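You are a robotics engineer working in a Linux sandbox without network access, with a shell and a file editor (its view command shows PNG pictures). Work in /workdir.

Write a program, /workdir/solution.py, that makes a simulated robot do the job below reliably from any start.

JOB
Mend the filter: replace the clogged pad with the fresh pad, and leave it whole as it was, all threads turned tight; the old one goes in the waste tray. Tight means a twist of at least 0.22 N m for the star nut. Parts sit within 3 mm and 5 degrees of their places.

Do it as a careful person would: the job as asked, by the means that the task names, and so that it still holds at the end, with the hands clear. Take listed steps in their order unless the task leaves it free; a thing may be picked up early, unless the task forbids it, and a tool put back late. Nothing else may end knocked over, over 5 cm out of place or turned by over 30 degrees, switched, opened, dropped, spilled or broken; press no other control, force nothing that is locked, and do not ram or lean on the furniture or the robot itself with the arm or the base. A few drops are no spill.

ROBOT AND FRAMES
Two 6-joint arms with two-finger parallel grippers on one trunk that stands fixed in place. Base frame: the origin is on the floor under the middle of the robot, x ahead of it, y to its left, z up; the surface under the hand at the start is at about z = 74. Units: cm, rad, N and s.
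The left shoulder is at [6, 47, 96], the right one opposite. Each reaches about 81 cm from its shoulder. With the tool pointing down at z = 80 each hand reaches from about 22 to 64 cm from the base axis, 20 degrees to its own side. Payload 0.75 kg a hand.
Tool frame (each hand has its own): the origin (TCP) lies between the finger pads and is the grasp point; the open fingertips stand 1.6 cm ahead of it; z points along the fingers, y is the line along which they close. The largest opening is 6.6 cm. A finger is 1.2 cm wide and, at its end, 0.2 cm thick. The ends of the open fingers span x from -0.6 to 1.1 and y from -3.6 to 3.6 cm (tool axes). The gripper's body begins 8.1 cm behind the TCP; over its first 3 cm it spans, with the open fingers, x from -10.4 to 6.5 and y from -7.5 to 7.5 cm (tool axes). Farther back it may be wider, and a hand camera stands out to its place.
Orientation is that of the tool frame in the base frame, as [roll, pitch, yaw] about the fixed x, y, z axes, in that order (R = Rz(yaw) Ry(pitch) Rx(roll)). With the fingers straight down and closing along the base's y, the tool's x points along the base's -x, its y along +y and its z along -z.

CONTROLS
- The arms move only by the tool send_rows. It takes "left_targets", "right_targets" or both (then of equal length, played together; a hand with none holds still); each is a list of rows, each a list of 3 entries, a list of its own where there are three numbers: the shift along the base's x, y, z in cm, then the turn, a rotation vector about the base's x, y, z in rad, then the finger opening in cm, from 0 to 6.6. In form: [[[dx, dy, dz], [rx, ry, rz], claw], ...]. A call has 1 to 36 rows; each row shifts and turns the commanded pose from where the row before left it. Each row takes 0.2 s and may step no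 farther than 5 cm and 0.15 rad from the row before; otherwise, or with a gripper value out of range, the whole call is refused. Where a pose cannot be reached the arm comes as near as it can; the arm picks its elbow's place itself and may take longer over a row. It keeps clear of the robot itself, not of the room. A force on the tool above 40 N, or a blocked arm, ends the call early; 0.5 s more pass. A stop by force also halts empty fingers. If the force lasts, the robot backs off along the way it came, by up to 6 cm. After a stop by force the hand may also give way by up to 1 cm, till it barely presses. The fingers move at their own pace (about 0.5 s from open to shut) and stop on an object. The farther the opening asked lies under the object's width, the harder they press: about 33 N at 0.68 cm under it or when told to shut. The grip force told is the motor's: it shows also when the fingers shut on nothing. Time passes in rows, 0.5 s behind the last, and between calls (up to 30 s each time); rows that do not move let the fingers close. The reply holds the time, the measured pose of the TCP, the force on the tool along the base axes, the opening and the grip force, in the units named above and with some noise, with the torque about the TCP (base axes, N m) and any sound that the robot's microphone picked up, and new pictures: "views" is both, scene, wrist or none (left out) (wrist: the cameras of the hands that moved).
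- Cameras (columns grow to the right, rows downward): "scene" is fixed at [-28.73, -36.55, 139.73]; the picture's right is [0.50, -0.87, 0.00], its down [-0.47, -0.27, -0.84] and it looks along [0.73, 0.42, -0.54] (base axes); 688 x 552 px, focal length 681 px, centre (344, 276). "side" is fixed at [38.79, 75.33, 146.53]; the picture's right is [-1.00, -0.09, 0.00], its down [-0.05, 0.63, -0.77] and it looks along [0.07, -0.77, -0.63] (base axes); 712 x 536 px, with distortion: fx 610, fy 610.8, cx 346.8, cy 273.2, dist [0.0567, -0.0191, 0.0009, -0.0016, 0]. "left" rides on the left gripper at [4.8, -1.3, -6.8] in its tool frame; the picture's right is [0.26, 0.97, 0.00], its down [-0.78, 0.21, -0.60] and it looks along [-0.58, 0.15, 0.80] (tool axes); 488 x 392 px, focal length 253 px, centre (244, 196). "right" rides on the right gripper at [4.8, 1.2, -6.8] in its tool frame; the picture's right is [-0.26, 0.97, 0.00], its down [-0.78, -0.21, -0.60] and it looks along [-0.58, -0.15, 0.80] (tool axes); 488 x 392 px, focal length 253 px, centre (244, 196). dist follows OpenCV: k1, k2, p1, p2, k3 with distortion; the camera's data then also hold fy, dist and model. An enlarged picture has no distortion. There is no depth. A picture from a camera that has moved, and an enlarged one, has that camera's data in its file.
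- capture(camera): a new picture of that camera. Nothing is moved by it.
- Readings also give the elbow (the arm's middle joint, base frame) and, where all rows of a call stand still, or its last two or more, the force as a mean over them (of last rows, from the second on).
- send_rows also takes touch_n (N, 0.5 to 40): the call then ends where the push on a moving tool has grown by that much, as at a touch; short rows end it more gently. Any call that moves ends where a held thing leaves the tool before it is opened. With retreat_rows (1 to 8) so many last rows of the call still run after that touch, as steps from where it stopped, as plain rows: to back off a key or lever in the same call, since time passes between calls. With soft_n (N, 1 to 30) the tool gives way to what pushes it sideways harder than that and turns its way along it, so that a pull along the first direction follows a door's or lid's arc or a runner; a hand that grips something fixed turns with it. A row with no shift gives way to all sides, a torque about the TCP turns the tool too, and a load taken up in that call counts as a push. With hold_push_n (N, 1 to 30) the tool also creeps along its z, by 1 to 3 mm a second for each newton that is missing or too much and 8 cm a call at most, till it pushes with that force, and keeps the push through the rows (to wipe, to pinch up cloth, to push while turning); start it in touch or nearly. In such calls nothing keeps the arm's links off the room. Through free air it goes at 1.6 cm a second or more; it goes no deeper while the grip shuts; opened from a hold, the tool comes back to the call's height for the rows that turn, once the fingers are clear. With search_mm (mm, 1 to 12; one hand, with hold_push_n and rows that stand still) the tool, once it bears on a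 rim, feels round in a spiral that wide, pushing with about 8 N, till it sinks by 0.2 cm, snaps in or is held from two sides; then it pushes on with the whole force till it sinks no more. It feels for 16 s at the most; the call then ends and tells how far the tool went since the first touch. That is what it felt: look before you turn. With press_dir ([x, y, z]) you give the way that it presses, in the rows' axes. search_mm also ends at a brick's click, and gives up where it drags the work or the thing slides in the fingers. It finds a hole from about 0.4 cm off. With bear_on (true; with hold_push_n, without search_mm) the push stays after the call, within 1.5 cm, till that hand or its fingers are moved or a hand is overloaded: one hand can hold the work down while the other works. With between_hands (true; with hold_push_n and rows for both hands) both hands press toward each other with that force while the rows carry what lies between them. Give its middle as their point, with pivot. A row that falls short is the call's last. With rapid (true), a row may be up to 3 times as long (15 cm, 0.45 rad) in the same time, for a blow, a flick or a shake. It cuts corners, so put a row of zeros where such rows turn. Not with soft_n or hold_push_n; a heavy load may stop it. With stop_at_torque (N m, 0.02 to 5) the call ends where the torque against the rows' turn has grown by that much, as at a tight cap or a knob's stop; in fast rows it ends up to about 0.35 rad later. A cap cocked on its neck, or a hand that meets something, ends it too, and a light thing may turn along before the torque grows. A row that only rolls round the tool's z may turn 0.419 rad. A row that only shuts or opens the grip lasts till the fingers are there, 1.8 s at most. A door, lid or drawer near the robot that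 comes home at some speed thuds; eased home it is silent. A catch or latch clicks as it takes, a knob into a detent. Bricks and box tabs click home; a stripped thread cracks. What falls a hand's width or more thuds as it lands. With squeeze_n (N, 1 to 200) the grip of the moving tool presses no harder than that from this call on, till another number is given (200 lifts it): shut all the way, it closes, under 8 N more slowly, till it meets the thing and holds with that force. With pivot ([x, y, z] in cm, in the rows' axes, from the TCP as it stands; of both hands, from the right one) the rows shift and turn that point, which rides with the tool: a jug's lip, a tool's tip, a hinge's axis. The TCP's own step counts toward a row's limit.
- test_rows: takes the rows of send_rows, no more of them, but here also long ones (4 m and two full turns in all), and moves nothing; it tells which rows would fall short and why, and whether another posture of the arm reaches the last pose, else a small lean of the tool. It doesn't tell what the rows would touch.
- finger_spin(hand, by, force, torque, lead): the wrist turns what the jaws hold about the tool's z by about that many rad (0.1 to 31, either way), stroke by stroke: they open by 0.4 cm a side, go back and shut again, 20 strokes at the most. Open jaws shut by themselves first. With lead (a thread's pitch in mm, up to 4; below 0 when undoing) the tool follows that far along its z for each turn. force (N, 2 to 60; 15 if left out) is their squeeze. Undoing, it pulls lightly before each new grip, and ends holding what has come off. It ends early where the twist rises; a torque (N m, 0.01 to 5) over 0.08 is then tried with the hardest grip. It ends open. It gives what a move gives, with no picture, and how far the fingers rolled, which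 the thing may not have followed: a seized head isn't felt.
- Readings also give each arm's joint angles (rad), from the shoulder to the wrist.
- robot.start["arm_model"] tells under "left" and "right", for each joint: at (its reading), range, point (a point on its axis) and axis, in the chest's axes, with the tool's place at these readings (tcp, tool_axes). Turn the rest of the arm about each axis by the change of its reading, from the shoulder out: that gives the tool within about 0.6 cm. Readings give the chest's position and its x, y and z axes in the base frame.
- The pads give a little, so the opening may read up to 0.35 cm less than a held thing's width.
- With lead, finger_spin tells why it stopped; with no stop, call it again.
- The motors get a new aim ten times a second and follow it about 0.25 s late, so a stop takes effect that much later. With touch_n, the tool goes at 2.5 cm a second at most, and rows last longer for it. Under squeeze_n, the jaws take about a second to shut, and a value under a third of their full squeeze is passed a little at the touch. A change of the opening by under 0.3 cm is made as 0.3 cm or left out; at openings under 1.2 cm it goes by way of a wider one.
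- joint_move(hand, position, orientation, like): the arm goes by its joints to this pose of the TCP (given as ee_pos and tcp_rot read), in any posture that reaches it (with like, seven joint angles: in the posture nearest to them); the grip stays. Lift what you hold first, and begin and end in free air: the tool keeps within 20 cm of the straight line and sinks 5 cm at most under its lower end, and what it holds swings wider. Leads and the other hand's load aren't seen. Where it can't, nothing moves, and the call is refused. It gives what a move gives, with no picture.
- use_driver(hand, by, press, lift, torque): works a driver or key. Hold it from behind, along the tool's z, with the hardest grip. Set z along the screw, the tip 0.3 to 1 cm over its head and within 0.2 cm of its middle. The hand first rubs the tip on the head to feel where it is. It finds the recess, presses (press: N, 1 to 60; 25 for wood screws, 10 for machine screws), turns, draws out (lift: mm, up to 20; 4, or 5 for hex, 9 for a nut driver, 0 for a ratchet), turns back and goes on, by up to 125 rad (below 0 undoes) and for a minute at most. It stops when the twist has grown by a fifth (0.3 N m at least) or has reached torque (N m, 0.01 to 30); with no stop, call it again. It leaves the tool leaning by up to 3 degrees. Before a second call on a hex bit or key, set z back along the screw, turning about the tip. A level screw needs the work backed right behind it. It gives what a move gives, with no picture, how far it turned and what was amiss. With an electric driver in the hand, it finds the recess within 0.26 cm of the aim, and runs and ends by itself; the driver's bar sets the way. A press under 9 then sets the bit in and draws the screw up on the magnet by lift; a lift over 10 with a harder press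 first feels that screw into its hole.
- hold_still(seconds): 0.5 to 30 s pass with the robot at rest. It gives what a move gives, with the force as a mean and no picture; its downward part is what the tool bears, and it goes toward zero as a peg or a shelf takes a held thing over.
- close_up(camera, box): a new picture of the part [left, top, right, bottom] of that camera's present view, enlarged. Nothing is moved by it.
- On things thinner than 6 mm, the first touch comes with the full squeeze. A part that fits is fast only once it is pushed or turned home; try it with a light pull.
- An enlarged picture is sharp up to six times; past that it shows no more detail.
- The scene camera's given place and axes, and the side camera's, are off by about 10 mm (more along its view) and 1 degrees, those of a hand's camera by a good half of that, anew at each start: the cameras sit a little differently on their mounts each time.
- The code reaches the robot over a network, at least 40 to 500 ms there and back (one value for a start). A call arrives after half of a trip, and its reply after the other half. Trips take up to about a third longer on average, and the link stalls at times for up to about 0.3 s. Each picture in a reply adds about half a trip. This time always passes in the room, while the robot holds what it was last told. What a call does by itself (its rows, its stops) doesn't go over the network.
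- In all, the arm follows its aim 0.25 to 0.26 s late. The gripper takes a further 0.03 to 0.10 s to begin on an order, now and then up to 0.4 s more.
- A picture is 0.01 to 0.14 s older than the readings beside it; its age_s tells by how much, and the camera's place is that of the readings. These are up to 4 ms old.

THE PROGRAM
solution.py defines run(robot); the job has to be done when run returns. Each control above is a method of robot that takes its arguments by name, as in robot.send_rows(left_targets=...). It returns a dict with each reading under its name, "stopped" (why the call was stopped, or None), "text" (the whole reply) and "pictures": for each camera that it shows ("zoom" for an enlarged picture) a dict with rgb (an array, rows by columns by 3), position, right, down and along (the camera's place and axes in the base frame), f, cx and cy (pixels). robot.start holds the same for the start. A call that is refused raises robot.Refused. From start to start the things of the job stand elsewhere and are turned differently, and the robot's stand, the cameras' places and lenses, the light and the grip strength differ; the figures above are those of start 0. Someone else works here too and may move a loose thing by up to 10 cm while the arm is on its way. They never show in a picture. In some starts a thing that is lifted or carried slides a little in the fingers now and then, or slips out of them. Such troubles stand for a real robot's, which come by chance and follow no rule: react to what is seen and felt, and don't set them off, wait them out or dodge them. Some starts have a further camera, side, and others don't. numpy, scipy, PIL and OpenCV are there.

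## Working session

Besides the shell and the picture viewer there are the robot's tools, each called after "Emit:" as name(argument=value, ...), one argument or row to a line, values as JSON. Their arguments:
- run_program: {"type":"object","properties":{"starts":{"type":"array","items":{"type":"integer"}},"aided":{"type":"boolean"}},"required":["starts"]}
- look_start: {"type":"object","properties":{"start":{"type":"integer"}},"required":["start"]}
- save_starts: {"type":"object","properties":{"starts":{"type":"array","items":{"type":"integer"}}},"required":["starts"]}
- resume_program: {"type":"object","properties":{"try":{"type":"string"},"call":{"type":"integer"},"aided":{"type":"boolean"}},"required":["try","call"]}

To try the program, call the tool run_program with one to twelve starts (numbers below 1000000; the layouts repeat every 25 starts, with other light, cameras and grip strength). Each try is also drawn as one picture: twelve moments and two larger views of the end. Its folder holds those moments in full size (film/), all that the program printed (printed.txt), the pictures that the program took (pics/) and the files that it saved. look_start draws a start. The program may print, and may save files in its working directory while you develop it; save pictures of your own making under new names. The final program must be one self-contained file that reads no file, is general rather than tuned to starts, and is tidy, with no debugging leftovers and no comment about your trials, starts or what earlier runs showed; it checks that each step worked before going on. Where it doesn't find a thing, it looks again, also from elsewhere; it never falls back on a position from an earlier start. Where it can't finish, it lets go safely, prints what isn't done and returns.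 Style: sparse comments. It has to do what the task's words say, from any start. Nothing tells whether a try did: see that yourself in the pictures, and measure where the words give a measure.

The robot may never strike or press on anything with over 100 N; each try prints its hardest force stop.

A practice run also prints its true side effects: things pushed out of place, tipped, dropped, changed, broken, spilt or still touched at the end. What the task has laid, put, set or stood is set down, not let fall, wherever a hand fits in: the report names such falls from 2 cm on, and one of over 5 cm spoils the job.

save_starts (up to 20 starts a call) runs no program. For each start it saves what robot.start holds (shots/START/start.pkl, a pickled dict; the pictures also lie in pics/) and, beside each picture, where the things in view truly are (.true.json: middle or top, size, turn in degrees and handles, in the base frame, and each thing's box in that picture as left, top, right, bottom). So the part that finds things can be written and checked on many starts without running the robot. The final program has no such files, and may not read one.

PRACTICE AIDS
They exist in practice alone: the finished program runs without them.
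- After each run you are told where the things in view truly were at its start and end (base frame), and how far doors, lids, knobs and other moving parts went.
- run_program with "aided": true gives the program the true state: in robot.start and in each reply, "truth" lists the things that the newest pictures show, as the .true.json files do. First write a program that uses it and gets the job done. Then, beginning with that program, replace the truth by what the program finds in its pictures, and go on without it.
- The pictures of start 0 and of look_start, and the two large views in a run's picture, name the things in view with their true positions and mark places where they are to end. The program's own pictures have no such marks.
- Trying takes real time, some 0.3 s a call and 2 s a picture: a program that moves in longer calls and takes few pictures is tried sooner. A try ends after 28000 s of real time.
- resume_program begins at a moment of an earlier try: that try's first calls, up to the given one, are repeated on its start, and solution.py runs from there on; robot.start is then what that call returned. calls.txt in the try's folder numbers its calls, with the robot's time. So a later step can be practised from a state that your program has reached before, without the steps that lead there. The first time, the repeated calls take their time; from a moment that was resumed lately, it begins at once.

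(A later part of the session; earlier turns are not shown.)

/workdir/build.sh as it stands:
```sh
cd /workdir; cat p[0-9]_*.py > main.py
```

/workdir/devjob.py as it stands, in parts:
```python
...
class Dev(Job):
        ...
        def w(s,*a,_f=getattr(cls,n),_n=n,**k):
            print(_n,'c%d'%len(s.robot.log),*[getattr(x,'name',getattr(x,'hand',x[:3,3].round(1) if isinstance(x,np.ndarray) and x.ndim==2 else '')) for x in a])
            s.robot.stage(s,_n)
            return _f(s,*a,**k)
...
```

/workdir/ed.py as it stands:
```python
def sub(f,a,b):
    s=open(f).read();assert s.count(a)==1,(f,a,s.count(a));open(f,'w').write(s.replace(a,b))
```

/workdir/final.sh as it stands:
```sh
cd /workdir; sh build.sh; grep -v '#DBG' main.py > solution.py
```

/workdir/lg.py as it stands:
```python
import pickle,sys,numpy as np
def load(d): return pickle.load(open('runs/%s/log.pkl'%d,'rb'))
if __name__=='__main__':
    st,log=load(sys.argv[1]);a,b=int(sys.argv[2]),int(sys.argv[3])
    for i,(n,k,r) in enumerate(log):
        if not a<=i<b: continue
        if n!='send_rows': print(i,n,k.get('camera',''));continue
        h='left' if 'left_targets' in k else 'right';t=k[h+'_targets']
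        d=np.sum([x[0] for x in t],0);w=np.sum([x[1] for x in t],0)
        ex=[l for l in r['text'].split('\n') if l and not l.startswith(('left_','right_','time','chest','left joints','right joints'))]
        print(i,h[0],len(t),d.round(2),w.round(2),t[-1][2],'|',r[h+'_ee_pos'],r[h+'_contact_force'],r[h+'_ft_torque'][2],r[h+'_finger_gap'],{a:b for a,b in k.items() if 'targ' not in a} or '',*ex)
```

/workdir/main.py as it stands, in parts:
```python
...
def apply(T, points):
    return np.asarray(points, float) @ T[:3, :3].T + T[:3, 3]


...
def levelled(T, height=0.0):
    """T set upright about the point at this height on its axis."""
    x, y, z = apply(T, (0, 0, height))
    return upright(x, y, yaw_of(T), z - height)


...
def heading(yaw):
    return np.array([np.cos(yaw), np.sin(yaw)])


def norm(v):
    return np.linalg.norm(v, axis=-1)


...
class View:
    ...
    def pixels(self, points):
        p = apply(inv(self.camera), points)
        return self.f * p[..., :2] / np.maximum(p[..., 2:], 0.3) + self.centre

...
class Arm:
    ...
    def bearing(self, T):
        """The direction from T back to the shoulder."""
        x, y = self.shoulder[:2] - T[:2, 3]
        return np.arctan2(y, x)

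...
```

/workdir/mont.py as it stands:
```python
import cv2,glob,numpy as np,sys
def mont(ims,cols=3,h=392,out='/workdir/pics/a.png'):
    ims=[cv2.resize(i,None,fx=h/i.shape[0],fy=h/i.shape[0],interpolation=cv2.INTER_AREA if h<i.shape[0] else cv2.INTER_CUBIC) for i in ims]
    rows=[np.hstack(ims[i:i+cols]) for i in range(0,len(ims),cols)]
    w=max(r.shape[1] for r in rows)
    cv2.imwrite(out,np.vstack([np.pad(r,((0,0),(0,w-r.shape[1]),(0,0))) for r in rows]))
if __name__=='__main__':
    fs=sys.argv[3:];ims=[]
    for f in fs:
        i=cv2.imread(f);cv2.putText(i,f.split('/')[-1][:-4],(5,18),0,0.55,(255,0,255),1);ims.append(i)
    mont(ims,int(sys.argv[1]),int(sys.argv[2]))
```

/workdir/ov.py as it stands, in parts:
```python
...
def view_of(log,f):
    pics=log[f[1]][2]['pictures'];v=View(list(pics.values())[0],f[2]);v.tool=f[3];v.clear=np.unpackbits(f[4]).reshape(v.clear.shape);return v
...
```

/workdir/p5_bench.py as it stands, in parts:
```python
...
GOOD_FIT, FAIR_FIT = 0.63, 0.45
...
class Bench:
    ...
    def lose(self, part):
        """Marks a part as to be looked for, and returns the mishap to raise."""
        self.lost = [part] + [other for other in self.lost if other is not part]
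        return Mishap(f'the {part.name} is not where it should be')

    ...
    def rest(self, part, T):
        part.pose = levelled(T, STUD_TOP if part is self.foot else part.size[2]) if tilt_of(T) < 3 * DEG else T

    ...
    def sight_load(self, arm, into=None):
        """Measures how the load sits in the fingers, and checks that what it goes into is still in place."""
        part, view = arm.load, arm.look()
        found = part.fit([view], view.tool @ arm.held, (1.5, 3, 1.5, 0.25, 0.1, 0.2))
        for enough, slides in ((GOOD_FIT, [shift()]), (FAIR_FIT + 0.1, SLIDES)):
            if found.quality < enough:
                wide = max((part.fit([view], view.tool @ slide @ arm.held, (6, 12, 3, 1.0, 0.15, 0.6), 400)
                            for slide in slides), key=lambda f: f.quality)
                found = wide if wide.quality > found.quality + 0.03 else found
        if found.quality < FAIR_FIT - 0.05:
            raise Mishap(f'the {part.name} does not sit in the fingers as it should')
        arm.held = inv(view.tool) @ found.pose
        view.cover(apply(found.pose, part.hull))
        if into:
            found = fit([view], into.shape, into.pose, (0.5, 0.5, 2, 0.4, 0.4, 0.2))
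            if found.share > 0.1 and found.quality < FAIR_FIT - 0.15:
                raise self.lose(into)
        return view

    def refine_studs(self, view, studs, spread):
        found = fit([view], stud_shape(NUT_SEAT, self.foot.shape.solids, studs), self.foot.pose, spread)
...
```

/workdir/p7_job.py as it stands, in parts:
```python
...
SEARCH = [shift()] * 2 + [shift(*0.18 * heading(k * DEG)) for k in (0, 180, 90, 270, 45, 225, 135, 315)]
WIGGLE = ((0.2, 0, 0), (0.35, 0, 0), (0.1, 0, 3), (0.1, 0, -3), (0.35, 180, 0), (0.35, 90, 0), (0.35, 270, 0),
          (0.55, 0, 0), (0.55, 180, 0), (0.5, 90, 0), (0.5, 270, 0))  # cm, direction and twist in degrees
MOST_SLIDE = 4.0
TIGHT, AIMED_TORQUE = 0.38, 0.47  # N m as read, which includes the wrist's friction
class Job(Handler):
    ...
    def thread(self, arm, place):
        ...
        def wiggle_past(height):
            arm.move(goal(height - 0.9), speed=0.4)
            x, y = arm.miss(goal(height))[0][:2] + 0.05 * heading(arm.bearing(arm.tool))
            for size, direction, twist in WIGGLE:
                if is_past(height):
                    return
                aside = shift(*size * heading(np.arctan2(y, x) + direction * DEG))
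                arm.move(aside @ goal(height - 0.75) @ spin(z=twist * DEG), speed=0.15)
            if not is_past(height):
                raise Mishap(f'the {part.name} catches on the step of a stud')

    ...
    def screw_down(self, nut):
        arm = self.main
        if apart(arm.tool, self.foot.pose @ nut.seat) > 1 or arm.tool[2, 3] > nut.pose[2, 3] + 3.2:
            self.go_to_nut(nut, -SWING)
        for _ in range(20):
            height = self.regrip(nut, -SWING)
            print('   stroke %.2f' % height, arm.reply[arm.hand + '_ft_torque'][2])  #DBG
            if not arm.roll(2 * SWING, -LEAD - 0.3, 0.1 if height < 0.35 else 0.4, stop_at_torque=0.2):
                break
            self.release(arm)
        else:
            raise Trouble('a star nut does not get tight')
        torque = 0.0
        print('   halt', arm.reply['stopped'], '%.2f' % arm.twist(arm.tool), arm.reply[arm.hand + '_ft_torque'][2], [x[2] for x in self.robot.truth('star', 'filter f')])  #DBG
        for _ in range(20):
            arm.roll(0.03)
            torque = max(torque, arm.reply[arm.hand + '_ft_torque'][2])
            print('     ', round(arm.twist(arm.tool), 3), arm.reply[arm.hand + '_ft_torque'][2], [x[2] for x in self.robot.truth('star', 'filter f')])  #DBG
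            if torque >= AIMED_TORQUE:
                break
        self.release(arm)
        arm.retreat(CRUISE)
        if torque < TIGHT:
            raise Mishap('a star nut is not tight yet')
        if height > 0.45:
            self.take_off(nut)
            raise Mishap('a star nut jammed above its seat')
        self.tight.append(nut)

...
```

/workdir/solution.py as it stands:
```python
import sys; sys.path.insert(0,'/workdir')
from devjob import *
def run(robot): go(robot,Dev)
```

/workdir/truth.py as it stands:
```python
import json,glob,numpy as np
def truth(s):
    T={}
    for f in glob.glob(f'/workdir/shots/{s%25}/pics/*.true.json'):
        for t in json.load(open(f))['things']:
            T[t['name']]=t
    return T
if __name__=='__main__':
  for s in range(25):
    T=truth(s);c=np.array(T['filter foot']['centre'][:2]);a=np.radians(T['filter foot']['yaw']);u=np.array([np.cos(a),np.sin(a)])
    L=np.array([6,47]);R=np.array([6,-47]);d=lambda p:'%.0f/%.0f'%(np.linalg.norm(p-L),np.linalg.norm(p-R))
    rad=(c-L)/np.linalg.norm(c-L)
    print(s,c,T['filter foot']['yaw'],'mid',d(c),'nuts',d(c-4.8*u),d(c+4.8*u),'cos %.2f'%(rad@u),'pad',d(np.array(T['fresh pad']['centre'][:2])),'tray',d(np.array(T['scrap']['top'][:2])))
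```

```bash
cd /workdir && grep -n "try\|^thread\|seat" runs/033_start88/trace.txt | head -28 | cut -c1-130; echo; awk '/^sight_studs/{n++} n>=7' runs/033_start91/trace.txt | grep -v "^      " | cut -c1-130 | head -48
```

```text
195:thread c520 left [42.6  5.3 77.3]
199:   try 11.5 [-0.05 -0.    1.15] [1.7, -1.6, 2.0] (array([0. , 0.1]), 1.0, 84.2)
200:   try 9.5 [-0.1   0.04 -0.03] [-1.0, 1.1, 17.2] (array([0. , 0.2]), 0.0, 83.5)
201:   try 9.5 [-0.07  0.03 -0.05] [4.8, -5.1, 6.9] (array([0. , 0.2]), 1.0, 83.4)
202:   try 9.5 [-0.04  0.03 -0.09] [4.9, -4.4, 4.7] (array([0. , 0.2]), 1.0, 83.4)
203:   try 9.5 [ 0.    0.01 -0.05] [-11.0, 11.6, 9.3] (array([0.1, 0.2]), 2.0, 83.4)
204:   try 9.5 [ 0.08 -0.01 -0.03] [-6.5, 8.9, 12.2] (array([0.1, 0.2]), -1.0, 83.4)
205:   try 9.5 [-0.1   0.05 -0.04] [-15.0, 13.8, 12.3] (array([0. , 0.2]), 1.0, 83.5)
206:   try 9.5 [-0.1   0.08 -0.03] [0.5, 0.8, 14.9] (array([0. , 0.2]), 1.0, 83.5)
207:   try 9.5 [-0.07  0.03 -0.06] [3.1, -6.8, 7.3] (array([0. , 0.2]), 1.0, 83.4)
208:   try 9.5 [ 0.16 -0.14  0.17] [5.2, -3.7, 1.4] (array([0.2, 0. ]), 1.0, 83.2)
209:   try 9.5 [-0.1   0.04  1.17] [-11.6, 12.1, 1.4] (array([0. , 0.2]), 1.0, 82.2)
210:   seat [-0.08 -0.01 -0.1 ] [1.9, -1.7, 10.8] (array([0. , 0.2]), 1.0, 77.5)
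220:thread c563 left [42.6  5.2 78.3]
224:   try 11.5 [-0.19  0.18 -0.  ] [4.4, -5.0, 12.8] (array([-0.2,  0.4]), 1.0, 85.4)
226:   try 11.5 [-0.05 -0.02  0.83] [1.2, -1.0, 2.2] (array([0. , 0.2]), 1.0, 84.6)
227:   try 9.5 [-0.04 -0.03  0.05] [1.4, -0.5, 10.7] (array([0. , 0.2]), 1.0, 83.4)
228:   try 9.5 [-0.03 -0.02  0.05] [5.0, -4.5, 11.3] (array([0. , 0.2]), 1.0, 83.4)
229:   try 9.5 [ 0.01 -0.05  0.05] [6.2, -4.4, 11.0] (array([0. , 0.2]), 1.0, 83.4)
230:   try 9.5 [ 0.05 -0.08  0.03] [-5.0, 5.6, 5.9] (array([0.1, 0.2]), 2.0, 83.4)
231:   try 9.5 [ 0.1  -0.08  0.02] [-8.4, 12.1, 5.2] (array([0.1, 0.2]), -1.0, 83.5)
232:   try 9.5 [-0.06 -0.02  0.02] [-7.2, 5.4, 7.2] (array([0. , 0.2]), 0.0, 83.5)
233:   try 9.5 [-0.06 -0.    0.04] [-5.2, 8.1, 7.6] (array([0. , 0.2]), 1.0, 83.5)
234:   try 9.5 [-0.01 -0.06  0.02] [4.7, -6.7, 7.3] (array([0. , 0.2]), 1.0, 83.4)
235:   try 9.5 [ 0.11 -0.09  0.06] [6.0, -5.4, 9.4] (array([0.1, 0.1]), 1.0, 83.4)
236:   try 9.5 [-0.08 -0.08  0.76] [-11.1, 11.0, 0.3] (array([0. , 0.1]), 1.0, 82.7)
237:   seat [-0.05 -0.12 -0.01] [1.3, -1.0, 5.3] (array([0. , 0.1]), 1.0, 78.4)
247:thread c630 left [42.6  5.2 79.7]

sight_studs c659
  fit#301 c661 sight filter q0.68 s47 v0.81 [ 0.  -0.1  0.4] [ 0.12 -0.22  0.12] 
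pick c661 left star nut [56.7 22.2 83.6] filter
  fit#302 c663 spot star nut q0.51 s5 v1.00 [-0.  -0.   0.1] [-0.2   0.13 -0.21] 
  fit#303 c663 spot star nut q0.46 s3 v1.00 [-0.  -0.  -1.6] [-0.05  0.22 -0.15] 
  fit#304 c663 spot star nut q0.45 s3 v1.00 [-0.  -0.   0.9] [-0.22  0.16 -0.16] 
  fit#305 c663 spot star nut q0.51 s5 v1.00 [-0.  -0.   0.1] [-0.2   0.13 -0.21] 
  fit#306 c663 spot star nut q0.46 s3 v1.00 [-0.  -0.  -1.6] [-0.05  0.22 -0.15] 
  fit#307 c663 spot star nut q0.45 s3 v1.00 [-0.  -0.   0.9] [-0.22  0.16 -0.16] 
  fit#308 c663 spot star nut q0.46 s4 v1.00 [0.  0.  1.2] [ 0.02 -0.08 -0.12] 
  fit#309 c663 spot star nut q0.53 s5 v1.00 [ 0.  -0.   0.5] [-0.07 -0.16 -0.2 ] 
  fit#310 c663 spot star nut q0.46 s4 v1.00 [ 0.   0.  -1.2] [ 0.07 -0.05 -0.13] 
  fit#311 c665 sight star nut q0.68 s15 v1.00 [-0.   0.1  0.3] [0.01 0.17 0.  ] 
  fit#312 c665 sight star nut q0.47 s7 v1.00 [-0.1 -0.  -3.4] [ 0.09  0.12 -0.02] 
  fit#313 c665 sight star nut q0.40 s4 v1.00 [-0.  -0.1  0.3] [-0.    0.18 -0.02] 
lift c669 left
  fit#314 c671 sight_load star nut q0.63 s12 v0.82 [ 0.3  0.7 -1.6] [ 0.05 -0.06  0.11] 
  fit#315 c671 sight_load star nut q0.60 s11 v0.82 [ 0.6  0.2 -5.2] [ 0.03 -0.04  0.06] 
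  fit#316 c671 sight_load star nut q0.57 s10 v0.80 [0.6 0.4 1.7] [0.03 0.01 0.02] 
  fit#317 c671 sight_load star nut q0.68 s14 v0.82 [-0.3  0.  -0.8] [ 0.13 -0.14  0.23] 
  fit#318 c671 sight_load star nut q0.60 s11 v0.81 [ 2.  -1.2 -4.9] [0.08 0.02 0.03] 
  fit#319 c671 sight_load star nut q0.62 s12 v0.86 [0.6 3.4 0.5] [-0.19  0.05 -0.18] 
thread c671 left [56.7 22.2 83.6]
  fit#320 c674 sight_load star nut q0.75 s17 v0.82 [ 0.2  0.4 -0. ] [-0.07  0.07 -0.12] 
  fit#321 c674 sight_load star nut q0.70 s15 v0.81 [-0.4  0.4 -3. ] [-0.03  0.02 -0.05] 
  fit#322 c674 sight_load star nut q0.63 s12 v0.79 [ 0.1 -0.4  3.1] [-0.02  0.04 -0.07] 
  fit#323 c674 sight_load - q0.67 s35 v0.61 [-0.5 -0.  -0.1] [-0.29  0.23  0.08] 
  fit#324 c674 refine_studs - q0.43 s2 v1.00 [-0.  0.  0.] [-0.02  0.12 -0.  ] 
  fit#325 c676 sight_load star nut q0.74 s16 v0.80 [ 0.2  0.3 -0.3] [-0.01  0.01 -0.01] 
  fit#326 c676 sight_load star nut q0.62 s12 v0.81 [-0.2  0.   0.2] [ 0.01 -0.02  0.01] 
  fit#327 c676 sight_load star nut q0.58 s10 v0.79 [ 0.   0.  -1.2] [-0.01  0.01 -0.03] 
   try 11.5 [-0.21  0.1   0.1 ] [6.5, -2.7, 10.8] (array([0.1 , 0.54]), 29.0, 85.4)
  fit#328 c685 sight_load star nut q0.72 s15 v0.82 [ 0.3  0.3 -0.3] [-0.03  0.04 -0.06] 
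  fit#329 c685 sight_load star nut q0.64 s13 v0.81 [-0.3  0.  -0.1] [ 0.01 -0.03  0.02] 
  fit#330 c685 sight_load star nut q0.62 s11 v0.79 [ 0.1  0.3 -2.2] [-0.04  0.02 -0.07] 
   try 11.5 [ 0.04 -0.01  0.18] [0.9, 1.3, 8.4] (array([0.3 , 0.44]), 29.0, 85.4)
  fit#331 c695 sight_load star nut q0.73 s16 v0.82 [-0.   0.2  0.8] [ 0.01 -0.03  0.04] 
  fit#332 c695 sight_load star nut q0.60 s11 v0.81 [-0.4 -0.2 -1.7] [ 0.03 -0.07  0.07] 
  fit#333 c695 sight_load star nut q0.66 s13 v0.80 [-0.1  0.2 -0.8] [-0.01 -0.01 -0.02] 
   try 11.5 [-0.15 -0.11  0.15] [4.7, -1.4, 11.6] (array([0.1 , 0.34]), 30.0, 85.4)
  fit#334 c705 sight_load star nut q0.74 s16 v0.80 [ 0.1 -0.  -0.7] [ 0.01  0.01 -0.  ] 
  fit#335 c705 sight_load star nut q0.59 s11 v0.81 [-0.1  0.3 -2.9] [-0.02  0.01 -0.05] 
  fit#336 c705 sight_load star nut q0.58 s10 v0.80 [-0.1 -0.7  1.1] [ 0.07 -0.01  0.07] 
   try 11.5 [0.1  0.01 0.13] [4.4, -1.4, 11.1] (array([0.4 , 0.44]), 29.0, 85.4)
  fit#337 c711 sight_load star nut q0.73 s16 v0.82 [0.2 0.1 0.1] [-0.01  0.   -0.01] 
  fit#338 c711 sight_load star nut q0.66 s13 v0.81 [-0.4  0.1 -3. ] [ 0.01 -0.06  0.06] 
  fit#339 c711 sight_load star nut q0.62 s11 v0.80 [-0.3  0.6 -2.3] [-0.08  0.01 -0.11] 
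   try 11.5 [-0.12 -0.16  0.16] [4.5, -2.7, 12.7] (array([0.2 , 0.24]), 29.0, 85.4)
```

```bash
cd /workdir && cat tr.py; python3 tr.py 033_start91 filter | cut -c1-100 | tail -22; grep -n "^[a-z]" runs/033_start91/trace.txt | tail -22 | tr '\n' ';'; cat ov.py crop.py
```

```text
import sys,lg
st,log=lg.load(sys.argv[1]);name=sys.argv[2];last=None
a,b=(int(sys.argv[3]),int(sys.argv[4])) if len(sys.argv)>3 else (0,9999)
for i,(n,k,r) in enumerate(log):
    t=[(x['centre'],x['yaw'],x['tilt']) for x in r.get('truth',[]) if x['name'].startswith(name)]
    if t and t!=last and a<=i<b: print(i,k.get('camera',''),*t)
    if t:last=t
305  ([53.9, 25.5, 79.7], -60.0, 0)
348  ([53.9, 25.5, 79.7], -60.0, 0) ([84.8, 18.7, 87.3], -85.0, 0)
350  ([53.9, 25.5, 79.7], -60.0, 0)
385  ([53.9, 25.5, 79.7], -60.0, 0) ([84.8, 18.7, 87.3], -85.0, 0)
392  ([53.9, 25.5, 79.7], -60.0, 0)
393  ([53.9, 25.5, 79.7], -60.0, 0) ([84.8, 18.7, 87.3], -85.0, 0)
399  ([53.9, 25.5, 79.7], -60.0, 0)
409  ([53.9, 25.5, 79.7], -60.0, 0) ([84.8, 18.7, 87.3], -85.0, 0)
428  ([53.9, 25.5, 79.7], -60.0, 0)
439  ([53.9, 25.5, 79.7], -60.0, 0) ([84.8, 18.7, 87.3], -85.0, 0)
460  ([53.9, 25.5, 79.7], -60.0, 0)
474  ([53.9, 25.5, 79.7], -60.0, 0) ([84.8, 18.7, 87.3], -85.0, 0)
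503  ([53.9, 25.5, 79.7], -60.0, 0)
518  ([53.9, 25.5, 79.7], -60.0, 0) ([84.8, 18.7, 87.3], -85.0, 0)
535  ([53.9, 25.5, 79.7], -60.0, 0)
545  ([53.9, 25.5, 79.7], -60.0, 0) ([84.8, 18.7, 87.3], -85.0, 0)
562  ([53.9, 25.5, 79.7], -60.0, 0)
571  ([53.9, 25.5, 79.7], -60.0, 0) ([84.8, 18.7, 87.3], -85.0, 0)
617  ([53.8, 25.5, 79.7], -60.0, 0) ([84.8, 18.7, 87.3], -85.0, 0)
775  ([53.8, 25.5, 79.7], -60.0, 0)
777  ([53.8, 25.5, 79.7], -60.0, 0) ([84.8, 18.7, 87.3], -85.0, 0)
964  ([53.8, 25.5, 79.7], -60.0, 0)
316:lift c543 left;319:thread c545 left [54.6 26.4 82.2];328:sight_studs c560;332:pick c562 left star nut [52.4 30.6 83.5] filter;345:lift c569 left;352:thread c571 left [52.4 30.6 83.5];363:screw_down c584 star nut;402:sight_studs c659;404:pick c661 left star nut [56.7 22.2 83.6] filter;417:lift c669 left;424:thread c671 left [56.7 22.2 83.6];471:recover c753;483:put c756 left [44. 20. 74.];484:find c765 star nut;486:survey c767 left star nut [44.1 20.  74. ];488:sight_studs c773;490:pick c775 left star nut [56.9 22.  83.4] filter;503:lift c783 left;507:thread c785 left [56.9 22.  83.4];537:screw_down c824 star nut;578:screw_down c907 star nut;592:screw_down c931 star nut;"""ov.py RUN cols h fit#... : overlays"""
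import sys,pickle
from devjob import *
from mont import mont
from lg import load
def view_of(log,f):
    pics=log[f[1]][2]['pictures'];v=View(list(pics.values())[0],f[2]);v.tool=f[3];v.clear=np.unpackbits(f[4]).reshape(v.clear.shape);return v
if __name__=='__main__':
    d=sys.argv[1];st,log=load(d);fits=pickle.load(open(f'runs/{d}/fits.pkl','rb'));ims=[]
    for a in sys.argv[4:]:
        if a[0]=='c':
            im=list(log[int(a[1:])][2]['pictures'].values())[0]['rgb'][...,::-1].copy();im=cv2.resize(im,None,fx=2,fy=2,interpolation=cv2.INTER_CUBIC);t=a
        else:
            f=fits[int(a)-1];im=draw(view_of(log,f),f[5],f[7]);t='%s %s %.2f'%(a,f[0],f[8])
        cv2.putText(im,t,(5,30),0,1,(255,0,255),2);ims.append(im)
    mont(ims,int(sys.argv[2]),int(sys.argv[3]))
"""crop.py half cols RUN:fit# ... : enlarged crops round fits"""
import sys,pickle
from ov import *
def crop(v,shape,T,half,t,size=375,guess=None):
    c=v.pixels(apply(T,(0,0,1.5))).round().astype(int);k=size/(2*half)
    M=np.array([[k,0,-k*(c[0]-half)],[0,k,-k*(c[1]-half)]]);im=cv2.warpAffine(v.rgb[...,::-1],M,(size,size),flags=cv2.INTER_CUBIC)
    for TT,col in ((T,(0,255,255)),):
        P,_=shape.seen_from(apply(inv(TT),v.camera[:3,3]))
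        for u in v.pixels(apply(TT,P)):
            if v.shows(u[None])[0]:cv2.circle(im,tuple((M@np.r_[u,1]).round().astype(int)),1,col,-1)
    cv2.putText(im,t,(3,15),0,.5,(255,0,255),1);return im
if __name__=='__main__':
    ims=[];C={}
    for a in sys.argv[3:]:
        d,ns=a.split(':')
        st,log=load(d);fits=pickle.load(open(f'runs/{d}/fits.pkl','rb'))
        for n in ns.split(','):
            f=fits[int(n)-1];ims.append(crop(view_of(log,f),f[5],f[7],int(sys.argv[1]),'%s %s %.2f'%(d[9:],n,f[8])))
    mont(ims,int(sys.argv[2]),375)
```

```bash
cd /workdir && grep "refine_studs\|sight filter\|   cal\|sight_load - " runs/033_start91/trace.txt | tail -12 | cut -c1-140;  grep "   cal" runs/033_start91/trace.txt; python3 ov.py 033_start91 3 500 301 323 324 c665 c745 c785
```

```text
  fit#230 c535 refine_studs - q0.68 s10 v1.00 [-0.  -0.   0.1] [0.01 0.02 0.01] 
  fit#245 c547 sight_load - q0.00 s0 v0.00 [0. 0. 0.] [0. 0. 0.] 
  fit#248 c562 sight filter q0.66 s44 v0.82 [ 0.2 -0.4  0.1] [ 0.06  0.05 -0.13] 
  fit#249 c562 refine_studs - q0.57 s7 v1.00 [-0.  -0.  -0.1] [0.   0.01 0.02] 
  fit#272 c573 sight_load - q0.77 s32 v0.46 [-0.4 -0.5  0.1] [-0.12 -0.09  0.07] 
  fit#273 c573 refine_studs - q0.64 s4 v1.00 [-0. -0.  0.] [-0.21 -0.01  0.  ] 
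  fit#301 c661 sight filter q0.68 s47 v0.81 [ 0.  -0.1  0.4] [ 0.12 -0.22  0.12] 
  fit#323 c674 sight_load - q0.67 s35 v0.61 [-0.5 -0.  -0.1] [-0.29  0.23  0.08] 
  fit#324 c674 refine_studs - q0.43 s2 v1.00 [-0.  0.  0.] [-0.02  0.12 -0.  ] 
  fit#356 c775 sight filter q0.71 s47 v0.80 [-0.8  0.1  0.2] [ 0.28  0.21 -0.21] 
  fit#375 c787 sight_load - q0.58 s28 v0.65 [-0.2 -0.1 -0.3] [-0.49  0.03  0.01] 
  fit#376 c787 refine_studs - q0.42 s2 v1.00 [-0. -0. -0.] [-0.14 -0.01  0.  ] 
   cal [-0.    0.06 -0.54 -2.86 -0.59  0.78] [-0.    0.01 -0.    0.02  0.33  0.46] [2.08 0.74 1.26 2.11 1.9  1.23] 2
   cal [-0.   -0.56  0.41  2.37  0.89 -0.9 ] [ 0.01  0.    0.    0.16  0.21 -0.83] [0.66 0.27 0.38 0.39 0.51 0.56] 2Traceback (most recent call last):
  File "/workdir/ov.py", line 12, in <module>
    im=list(log[int(a[1:])][2]['pictures'].values())[0]['rgb'][...,::-1].copy();im=cv2.resize(im,None,fx=2,fy=2,interpolation=cv2.INTER_CUBIC);t=a
       ~~~~~~~~~~~~~~~~~~~~~~~~~~~~~~~~~~~~~~~~~~~~~^^^
IndexError: list index out of range
```

View /workdir/pics/a.png

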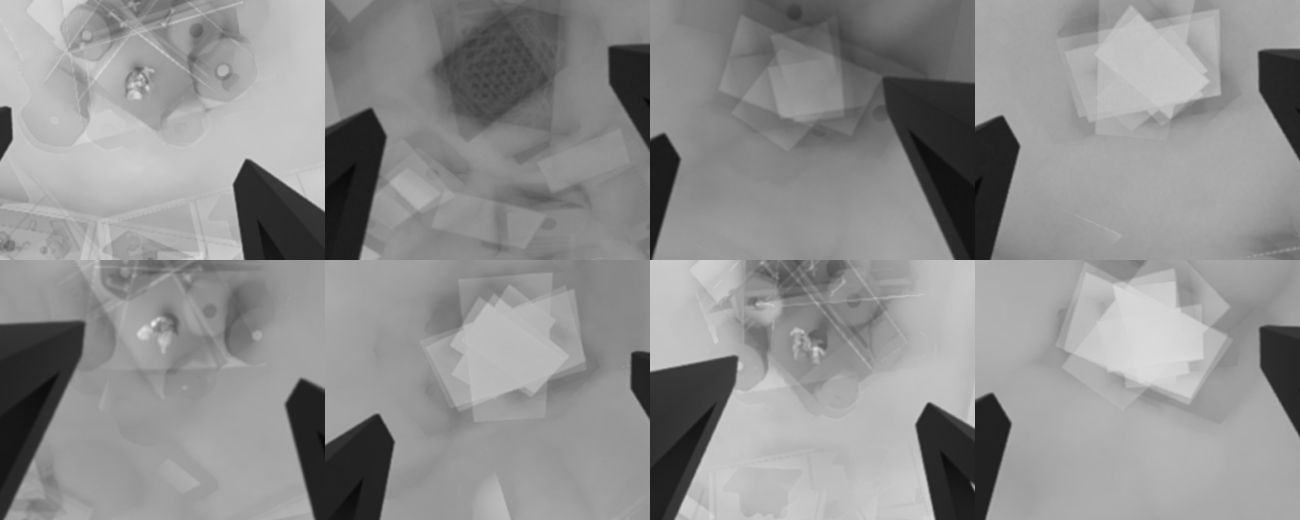

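```bash
cd /workdir && python3 ov.py 033_start91 2 560 323 324 375 376
```

```text
(no output)
```

View /workdir/pics/a.png

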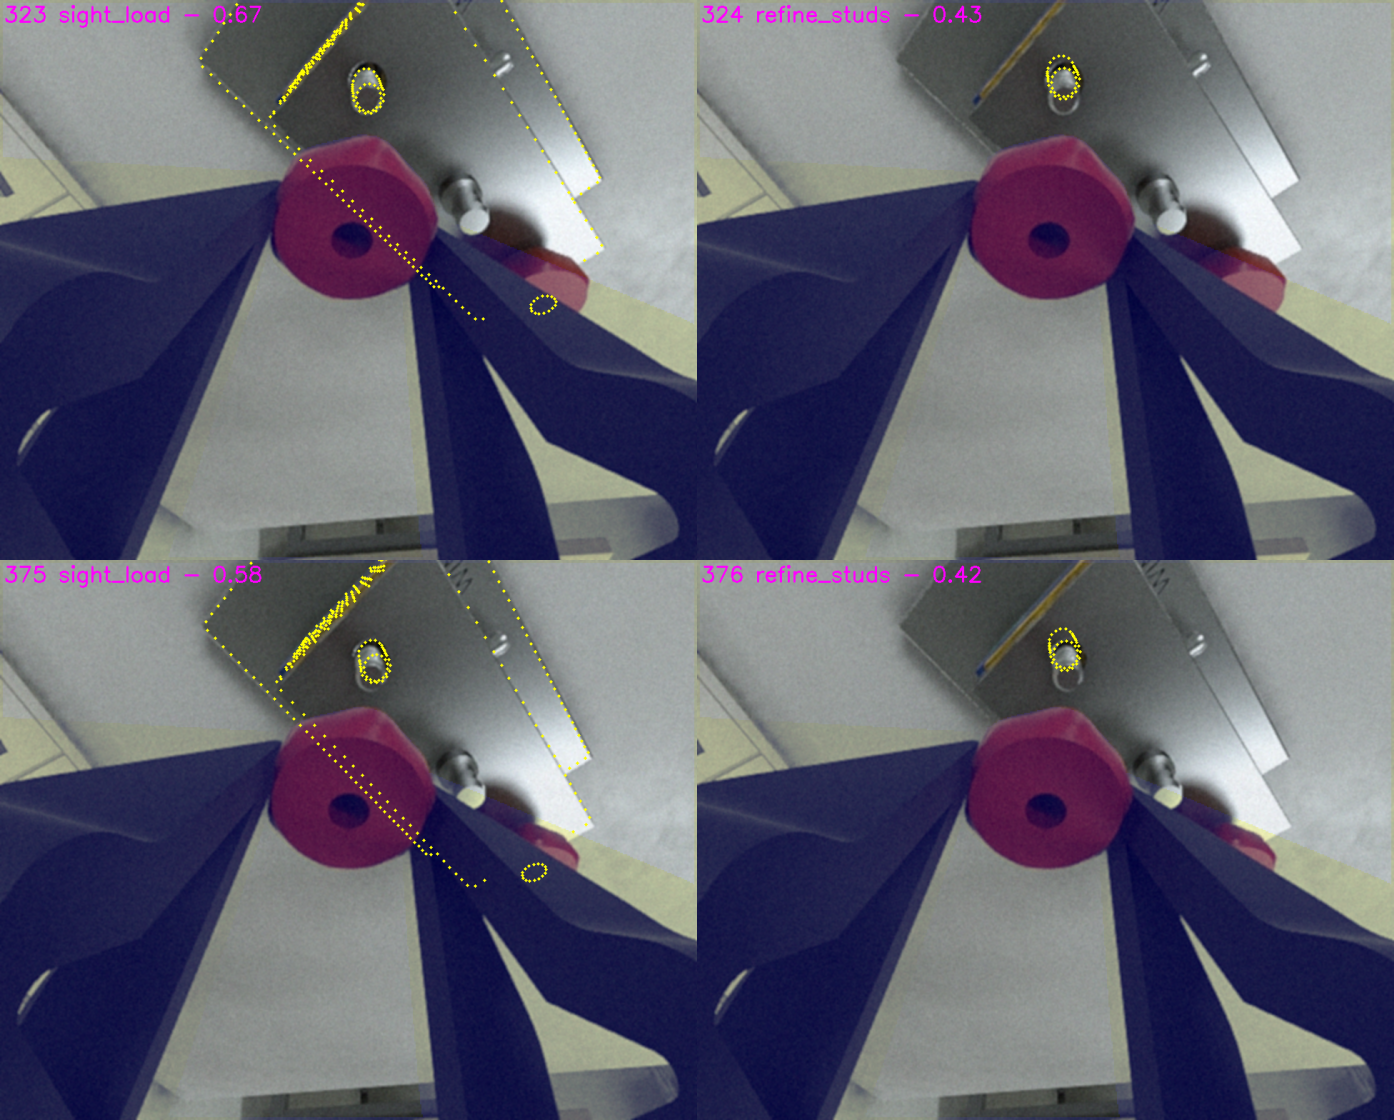

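```bash
cd /workdir && cat > t26.py <<'EOF'
import sys,glob
from ov import *
from crop import crop
ims=[]
for d in sorted(glob.glob('runs/033*')+glob.glob('runs/025*')+glob.glob('runs/019*')):
    d=d[5:]
    try:st,log=load(d);fits=pickle.load(open(f'runs/{d}/fits.pkl','rb'))
    except Exception as e:continue
    for i,f in enumerate(fits):
        if f[0].startswith('refine_studs') and fits[i-1][0]=='sight_load -' and fits[i-1][1]==f[1]:
            v=view_of(log,f);w=fits[i-1];x=f[5].edges[0][:,0].mean();P=(x,0,STUD_TOP)
            sp=(0.1, 0.1, 0.2, 0.25, 0.25, 0.08)
            A=fit([v],f[5],f[6],sp);B=fit([v],f[5],levelled(w[7],STUD_TOP),sp);C=fit([v],f[5],levelled(w[7],STUD_TOP),(0.1, 0.1, 0.2, 0.12, 0.12, 0.08))
            px=lambda T:v.pixels(apply(T,P))
            dd=norm(px(A.pose)-px(B.pose));dc=norm(px(C.pose)-px(B.pose))
            flag=dd>1.5 or dc>1.5 or max(A.quality,B.quality)<.5
            ims.append(0) 
            if flag:print(d,i+1,'whole %.2f A %.2f B %.2f C %.2f  AB %.1f BC %.1f  B-whole %.1f A-guess %.1f'%(w[8],A.quality,B.quality,C.quality,dd,dc,norm(px(B.pose)-px(w[7])),norm(px(A.pose)-px(f[6]))),'dz %.2f'%(apply(w[7],P)-apply(f[6],P))[2])
print(len(ims))
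EOF
python3 t26.py
```

```text
033_start56 297 whole 0.69 A 0.51 B 0.59 C 0.46  AB 1.7 BC 4.2  B-whole 3.4 A-guess 5.4 dz 0.00
033_start91 324 whole 0.67 A 0.43 B 0.61 C 0.61  AB 10.6 BC 0.0  B-whole 0.2 A-guess 3.8 dz 0.08
033_start91 376 whole 0.58 A 0.42 B 0.57 C 0.49  AB 13.6 BC 5.2  B-whole 4.7 A-guess 3.9 dz 0.02
45
```

```bash
cd /workdir && cat > /tmp/e5.py <<'EOF'
import sys; sys.path.insert(0,'/workdir')
from ed import sub
sub('p5_bench.py', """                raise self.lose(into)
""", """                raise self.lose(into)
            if part.round and found.quality > FAIR_FIT:
                self.rest(into, found.pose)
""")
sub('p7_job.py', """WIGGLE = ((0.2, 0, 0), (0.35, 0, 0), (0.1, 0, 3), (0.1, 0, -3), (0.35, 180, 0), (0.35, 90, 0), (0.35, 270, 0),
          (0.55, 0, 0), (0.55, 180, 0), (0.5, 90, 0), (0.5, 270, 0))  # cm, direction and twist in degrees
""", """WIGGLE = ((0.25, 0, 0), (0.55, 0, 0), (0.2, 0, 3), (0.2, 0, -3), (0.35, 180, 0), (0.4, 90, 0), (0.4, 270, 0),
          (0.8, 0, 0), (0.6, 180, 0), (0.6, 90, 0), (0.6, 270, 0))  # cm, direction and twist in degrees
""")
sub('p7_job.py', "+ 0.05 * heading(arm.bearing(arm.tool))", "+ 0.1 * heading(arm.bearing(arm.tool))")
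EOF
python3 /tmp/e5.py; sh build.sh; python3 - <<'EOF'
import lg,numpy as np
st,log=lg.load('033_start79')
for i in list(range(586,596))+list(range(615,626)):
    n,k,r=log[i]
    if n!='capture' and 'left_ee_pos' in r:print(i,n,len(k.get('left_targets',[])),r['left_ee_pos'],r['left_joint angles'],[l[:150] for l in r['text'].split('\n') if 'reach' in l])
print(st['arm_model']['left']['range'])
EOF
grep -n "^[a-z]" runs/033_start79/trace.txt | sed -n '/c58[0-9]/,$p' | head -12; sed -n '/sight fresh pad q0.76 s36/,/^thread/p' runs/033_start99/trace.txt | grep -v "^      " | cut -c1-110
```

```text
586 send_rows 7 [41.21, 25.74, 76.62] [0.518, 0.538, 0.0, 1.864, 0.079, 0.721, 0.843] []
587 send_rows 2 [41.28, 25.8, 76.59] [0.518, 0.538, 0.0, 1.868, 0.073, 0.714, 0.843] []
588 send_rows 1 [41.44, 25.74, 76.57] [0.518, 0.538, 0.0, 1.868, 0.072, 0.703, 0.843] []
589 send_rows 5 [41.4, 25.78, 78.36] [0.518, 0.494, 0.0, 1.866, 0.068, 0.75, 0.85] []
591 send_rows 27 [37.81, 0.89, 91.41] [0.874, 0.476, 0.0, 1.485, 0.4, 0.733, -0.667] []
593 send_rows 8 [36.16, 5.73, 89.48] [0.922, 0.286, 0.0, 2.016, 1.203, 0.052, -1.197] ["left hand out of reach, approached as far as the arm can: row 6 (row 6: the arm can't take that pose from this posture; short by 0.5 cm and 0.017 rad)"]
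595 send_rows 3 [36.24, 5.49, 91.56] [0.923, 0.246, 0.0, 2.018, 1.265, 0.049, -1.246] []
616 send_rows 11 [39.25, 25.54, 79.28] [0.546, 0.438, 0.0, 1.927, 0.075, 0.757, 0.276] []
618 send_rows 7 [39.4, 25.58, 76.49] [0.546, 0.508, 0.0, 1.929, 0.079, 0.684, 0.274] []
619 send_rows 2 [39.42, 25.58, 76.45] [0.545, 0.51, 0.0, 1.93, 0.08, 0.681, 0.269] []
620 send_rows 1 [39.32, 25.58, 76.47] [0.545, 0.508, 0.0, 1.93, 0.084, 0.686, 0.265] []
621 send_rows 5 [39.41, 25.47, 78.5] [0.545, 0.463, 0.0, 1.918, 0.082, 0.745, 0.265] []
623 send_rows 24 [36.66, -0.7, 89.69] [0.976, 0.852, 0.0, 0.773, 0.068, 1.504, -0.726] []
625 send_rows 3 [37.38, 1.84, 89.15] [0.934, 0.75, 0.0, 0.983, 0.082, 1.382, -0.777] []
[[-3.05433, 3.05433], [-1.81514, 1.22173], [0.0, 0.0], [0.03491, 3.10669], [-3.05433, 3.05433], [-1.8326, 2.19911], [-3.05433, 3.05433]]
286:sight_studs c580
290:pick c582 left star nut [38.3  3.2 83.4] filter
306:lift c589 left
367:thread c591 left [38.3  3.2 83.4]
431:recover c594
443:put c597 left [38. 24. 74.]
444:find c606 star nut
445:survey c606 left star nut [38.3 24.  74. ]
457:sight_studs c612
461:pick c614 left star nut [38.3  3.1 83.5] filter
468:lift c621 left
472:thread c623 left [38.3  3.1 83.5]
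  fit#141 c426 sight fresh pad q0.76 s36 v0.59 [-0.  -0.4 -0.2] [-0.14  0.18 -0.06] 
Trying again: the right arm was stopped.
recover c428
   !! c428 None ["right hand out of reach, approached as far as the arm can: row 4 (row 4: the arm would meet 
sight_studs c473
  fit#142 c476 sight filter q0.63 s50 v0.84 [-0.2  0.3  0.2] [-0.07 -0.1   0.1 ] 
  fit#143 c476 refine_studs - q0.58 s7 v1.00 [-0. -0.  0.] [-0.03 -0.01 -0.01] 
pick c476 left fresh pad [36.4  5.5 77.5] filter
  fit#144 c478 spot fresh pad q0.64 s32 v1.00 [ 0.1  0.2 -3.1] [-1.31 -0.3   0.11] 
Trying again: the left arm was stopped.
recover c486
   !! c486 None ["left hand would fall short: row 6 (row 6: the arm would meet the robot's body; short by 5.2 
drag_clear c529 fresh pad
  fit#145 c540 spot fresh pad q0.74 s41 v1.00 [-0.5  0.   3.2] [ 1.39  0.22 -0.03] 
  fit#146 c547 spot fresh pad q0.75 s43 v0.97 [-0.6  0.1 -5.5] [ 0.6   0.34 -0.1 ] 
sight_studs c587
  fit#147 c590 sight filter q0.63 s49 v0.84 [-0.2  0.3 -0.1] [-0.05 -0.04  0.03] 
  fit#148 c590 refine_studs - q0.59 s7 v1.00 [-0. -0.  0.] [-0.01 -0.01 -0.01] 
pick c590 left fresh pad [36.4  5.5 77.5] filter
  fit#149 c592 spot fresh pad q0.71 s37 v1.00 [-0.8 -0.7 -3.3] [-1.47 -0.19  0.14] 
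  fit#150 c601 sight fresh pad q0.67 s45 v0.94 [ 0.  -0.  -0.3] [-0.13 -0.19 -0.02] 
lift c606 left
  fit#151 c608 sight_load fresh pad q0.59 s34 v0.90 [ 0.1 -0.1 -0.5] [-0.11 -0.08  0.03] 
  fit#152 c608 sight_load fresh pad q0.60 s34 v0.90 [ 0.1 -0.1 -0.5] [-0.11 -0.08  0.03] 
thread c608 left [36.4  5.5 77.5]
```

```bash
cd /workdir && python3 - <<'EOF'
L=[l.split() for l in open('runs/027_start99/calls.txt') if l[0].isdigit()]
s='';t=0
for c in L[880:1116]:
    dt=float(c[1])-t;t=float(c[1]);s+={'capture':' C%s:'%c[0],'joint_move':'J'}.get(c[3],'%.0f'%dt if dt<9.5 else '#')
print(s)
EOF
grep -h "stroke\|halt" runs/033_start99/trace.txt | cut -c1-60 | tr '\n' ' ' | sed 's/  */ /g;s/stroke //g'; for f in runs/033*/trace.txt; do grep -B1 "halt" $f | grep stroke | awk '{printf "%s ", $2}'; echo; done
```

```text
#1111112J06 C892:4 C894:16 C897:22112 C903:6 C905:2 C907:2121112 C915:21115114 C924:1216114 C932:214114 C939:211215114 C949:214114 C956:21#4114 C964:1111#4114 C974:2111121111111112J5 C993:6 C995:2121 C1000:211111112J6 C1012:7 C1014:221 C1018:21111111112J6 C1032:6 C1034:2121 C1039:21114114 C1048:2214114 C1056:214114 C1063:2141114 C1071:212141114 C1081:21141114 C1090:211141114 C1100:211412 C1107:8 C1109:21122J1
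 0.72 0.07 0.60 0.01 0.50 0.02 0.38 0.04 0.30 -0.03 0.19 -0.01 0.11 0.03 0.01 0.02 halt stopped in row 14 (left hand): the torque grew by th 0.71 -0.02 0.65 -0.01 0.54 -0.02 0.43 -0.02 0.34 -0.05 0.23 -0.04 0.13 0.02 0.01 -0.07 halt stopped in row 14 (left hand): the torque grew by th -0.01 -0.03 halt stopped in row 3 (left hand): the torque grew by the 0.00 0.01 halt stopped in row 3 (left hand): the torque grew by the -0.02 -0.02 0.09 0.29 
-0.09 -0.07 0.03 0.10 
-0.02 -0.15 -0.01 -0.02 
-0.06 -0.00 0.02 0.03 
0.00 0.24 -0.07 -0.14 
-0.18 -0.00 0.05 0.07 
0.13 0.23 0.06 -0.02 
0.01 0.01 -0.01 0.00 
```

```bash
cd /workdir && python3 - <<'EOF'
from ed import sub
sub('p7_job.py', "        if height > 0.45:\n", "        if height > 0.45 and nut not in self.tight:\n")
EOF
sh final.sh; awk 'length>120' solution.py; timeout 200 python3 mock.py 3 14 | cut -c1-150; cp solution.py /tmp/sol_v3.py
```

```text
3 t860 c381 p124 T121 11s slide0.0 n[54. 30. 74.] n[32. 16. 74.] l:hea>42,36 l:coa>46,46 l:fee>28,28 l:col>32,48 l:clo>32,2 r:clo>w
14 t835 c371 p115 T8 7s slide3.2 n[ 48. -12.  74.] n[ 36. -20.  74.] r:hea>36,-30 r:coa>36,-40 r:fee>36,-50 r:col>50,-48 r:clo>w r:fre>f!3
```

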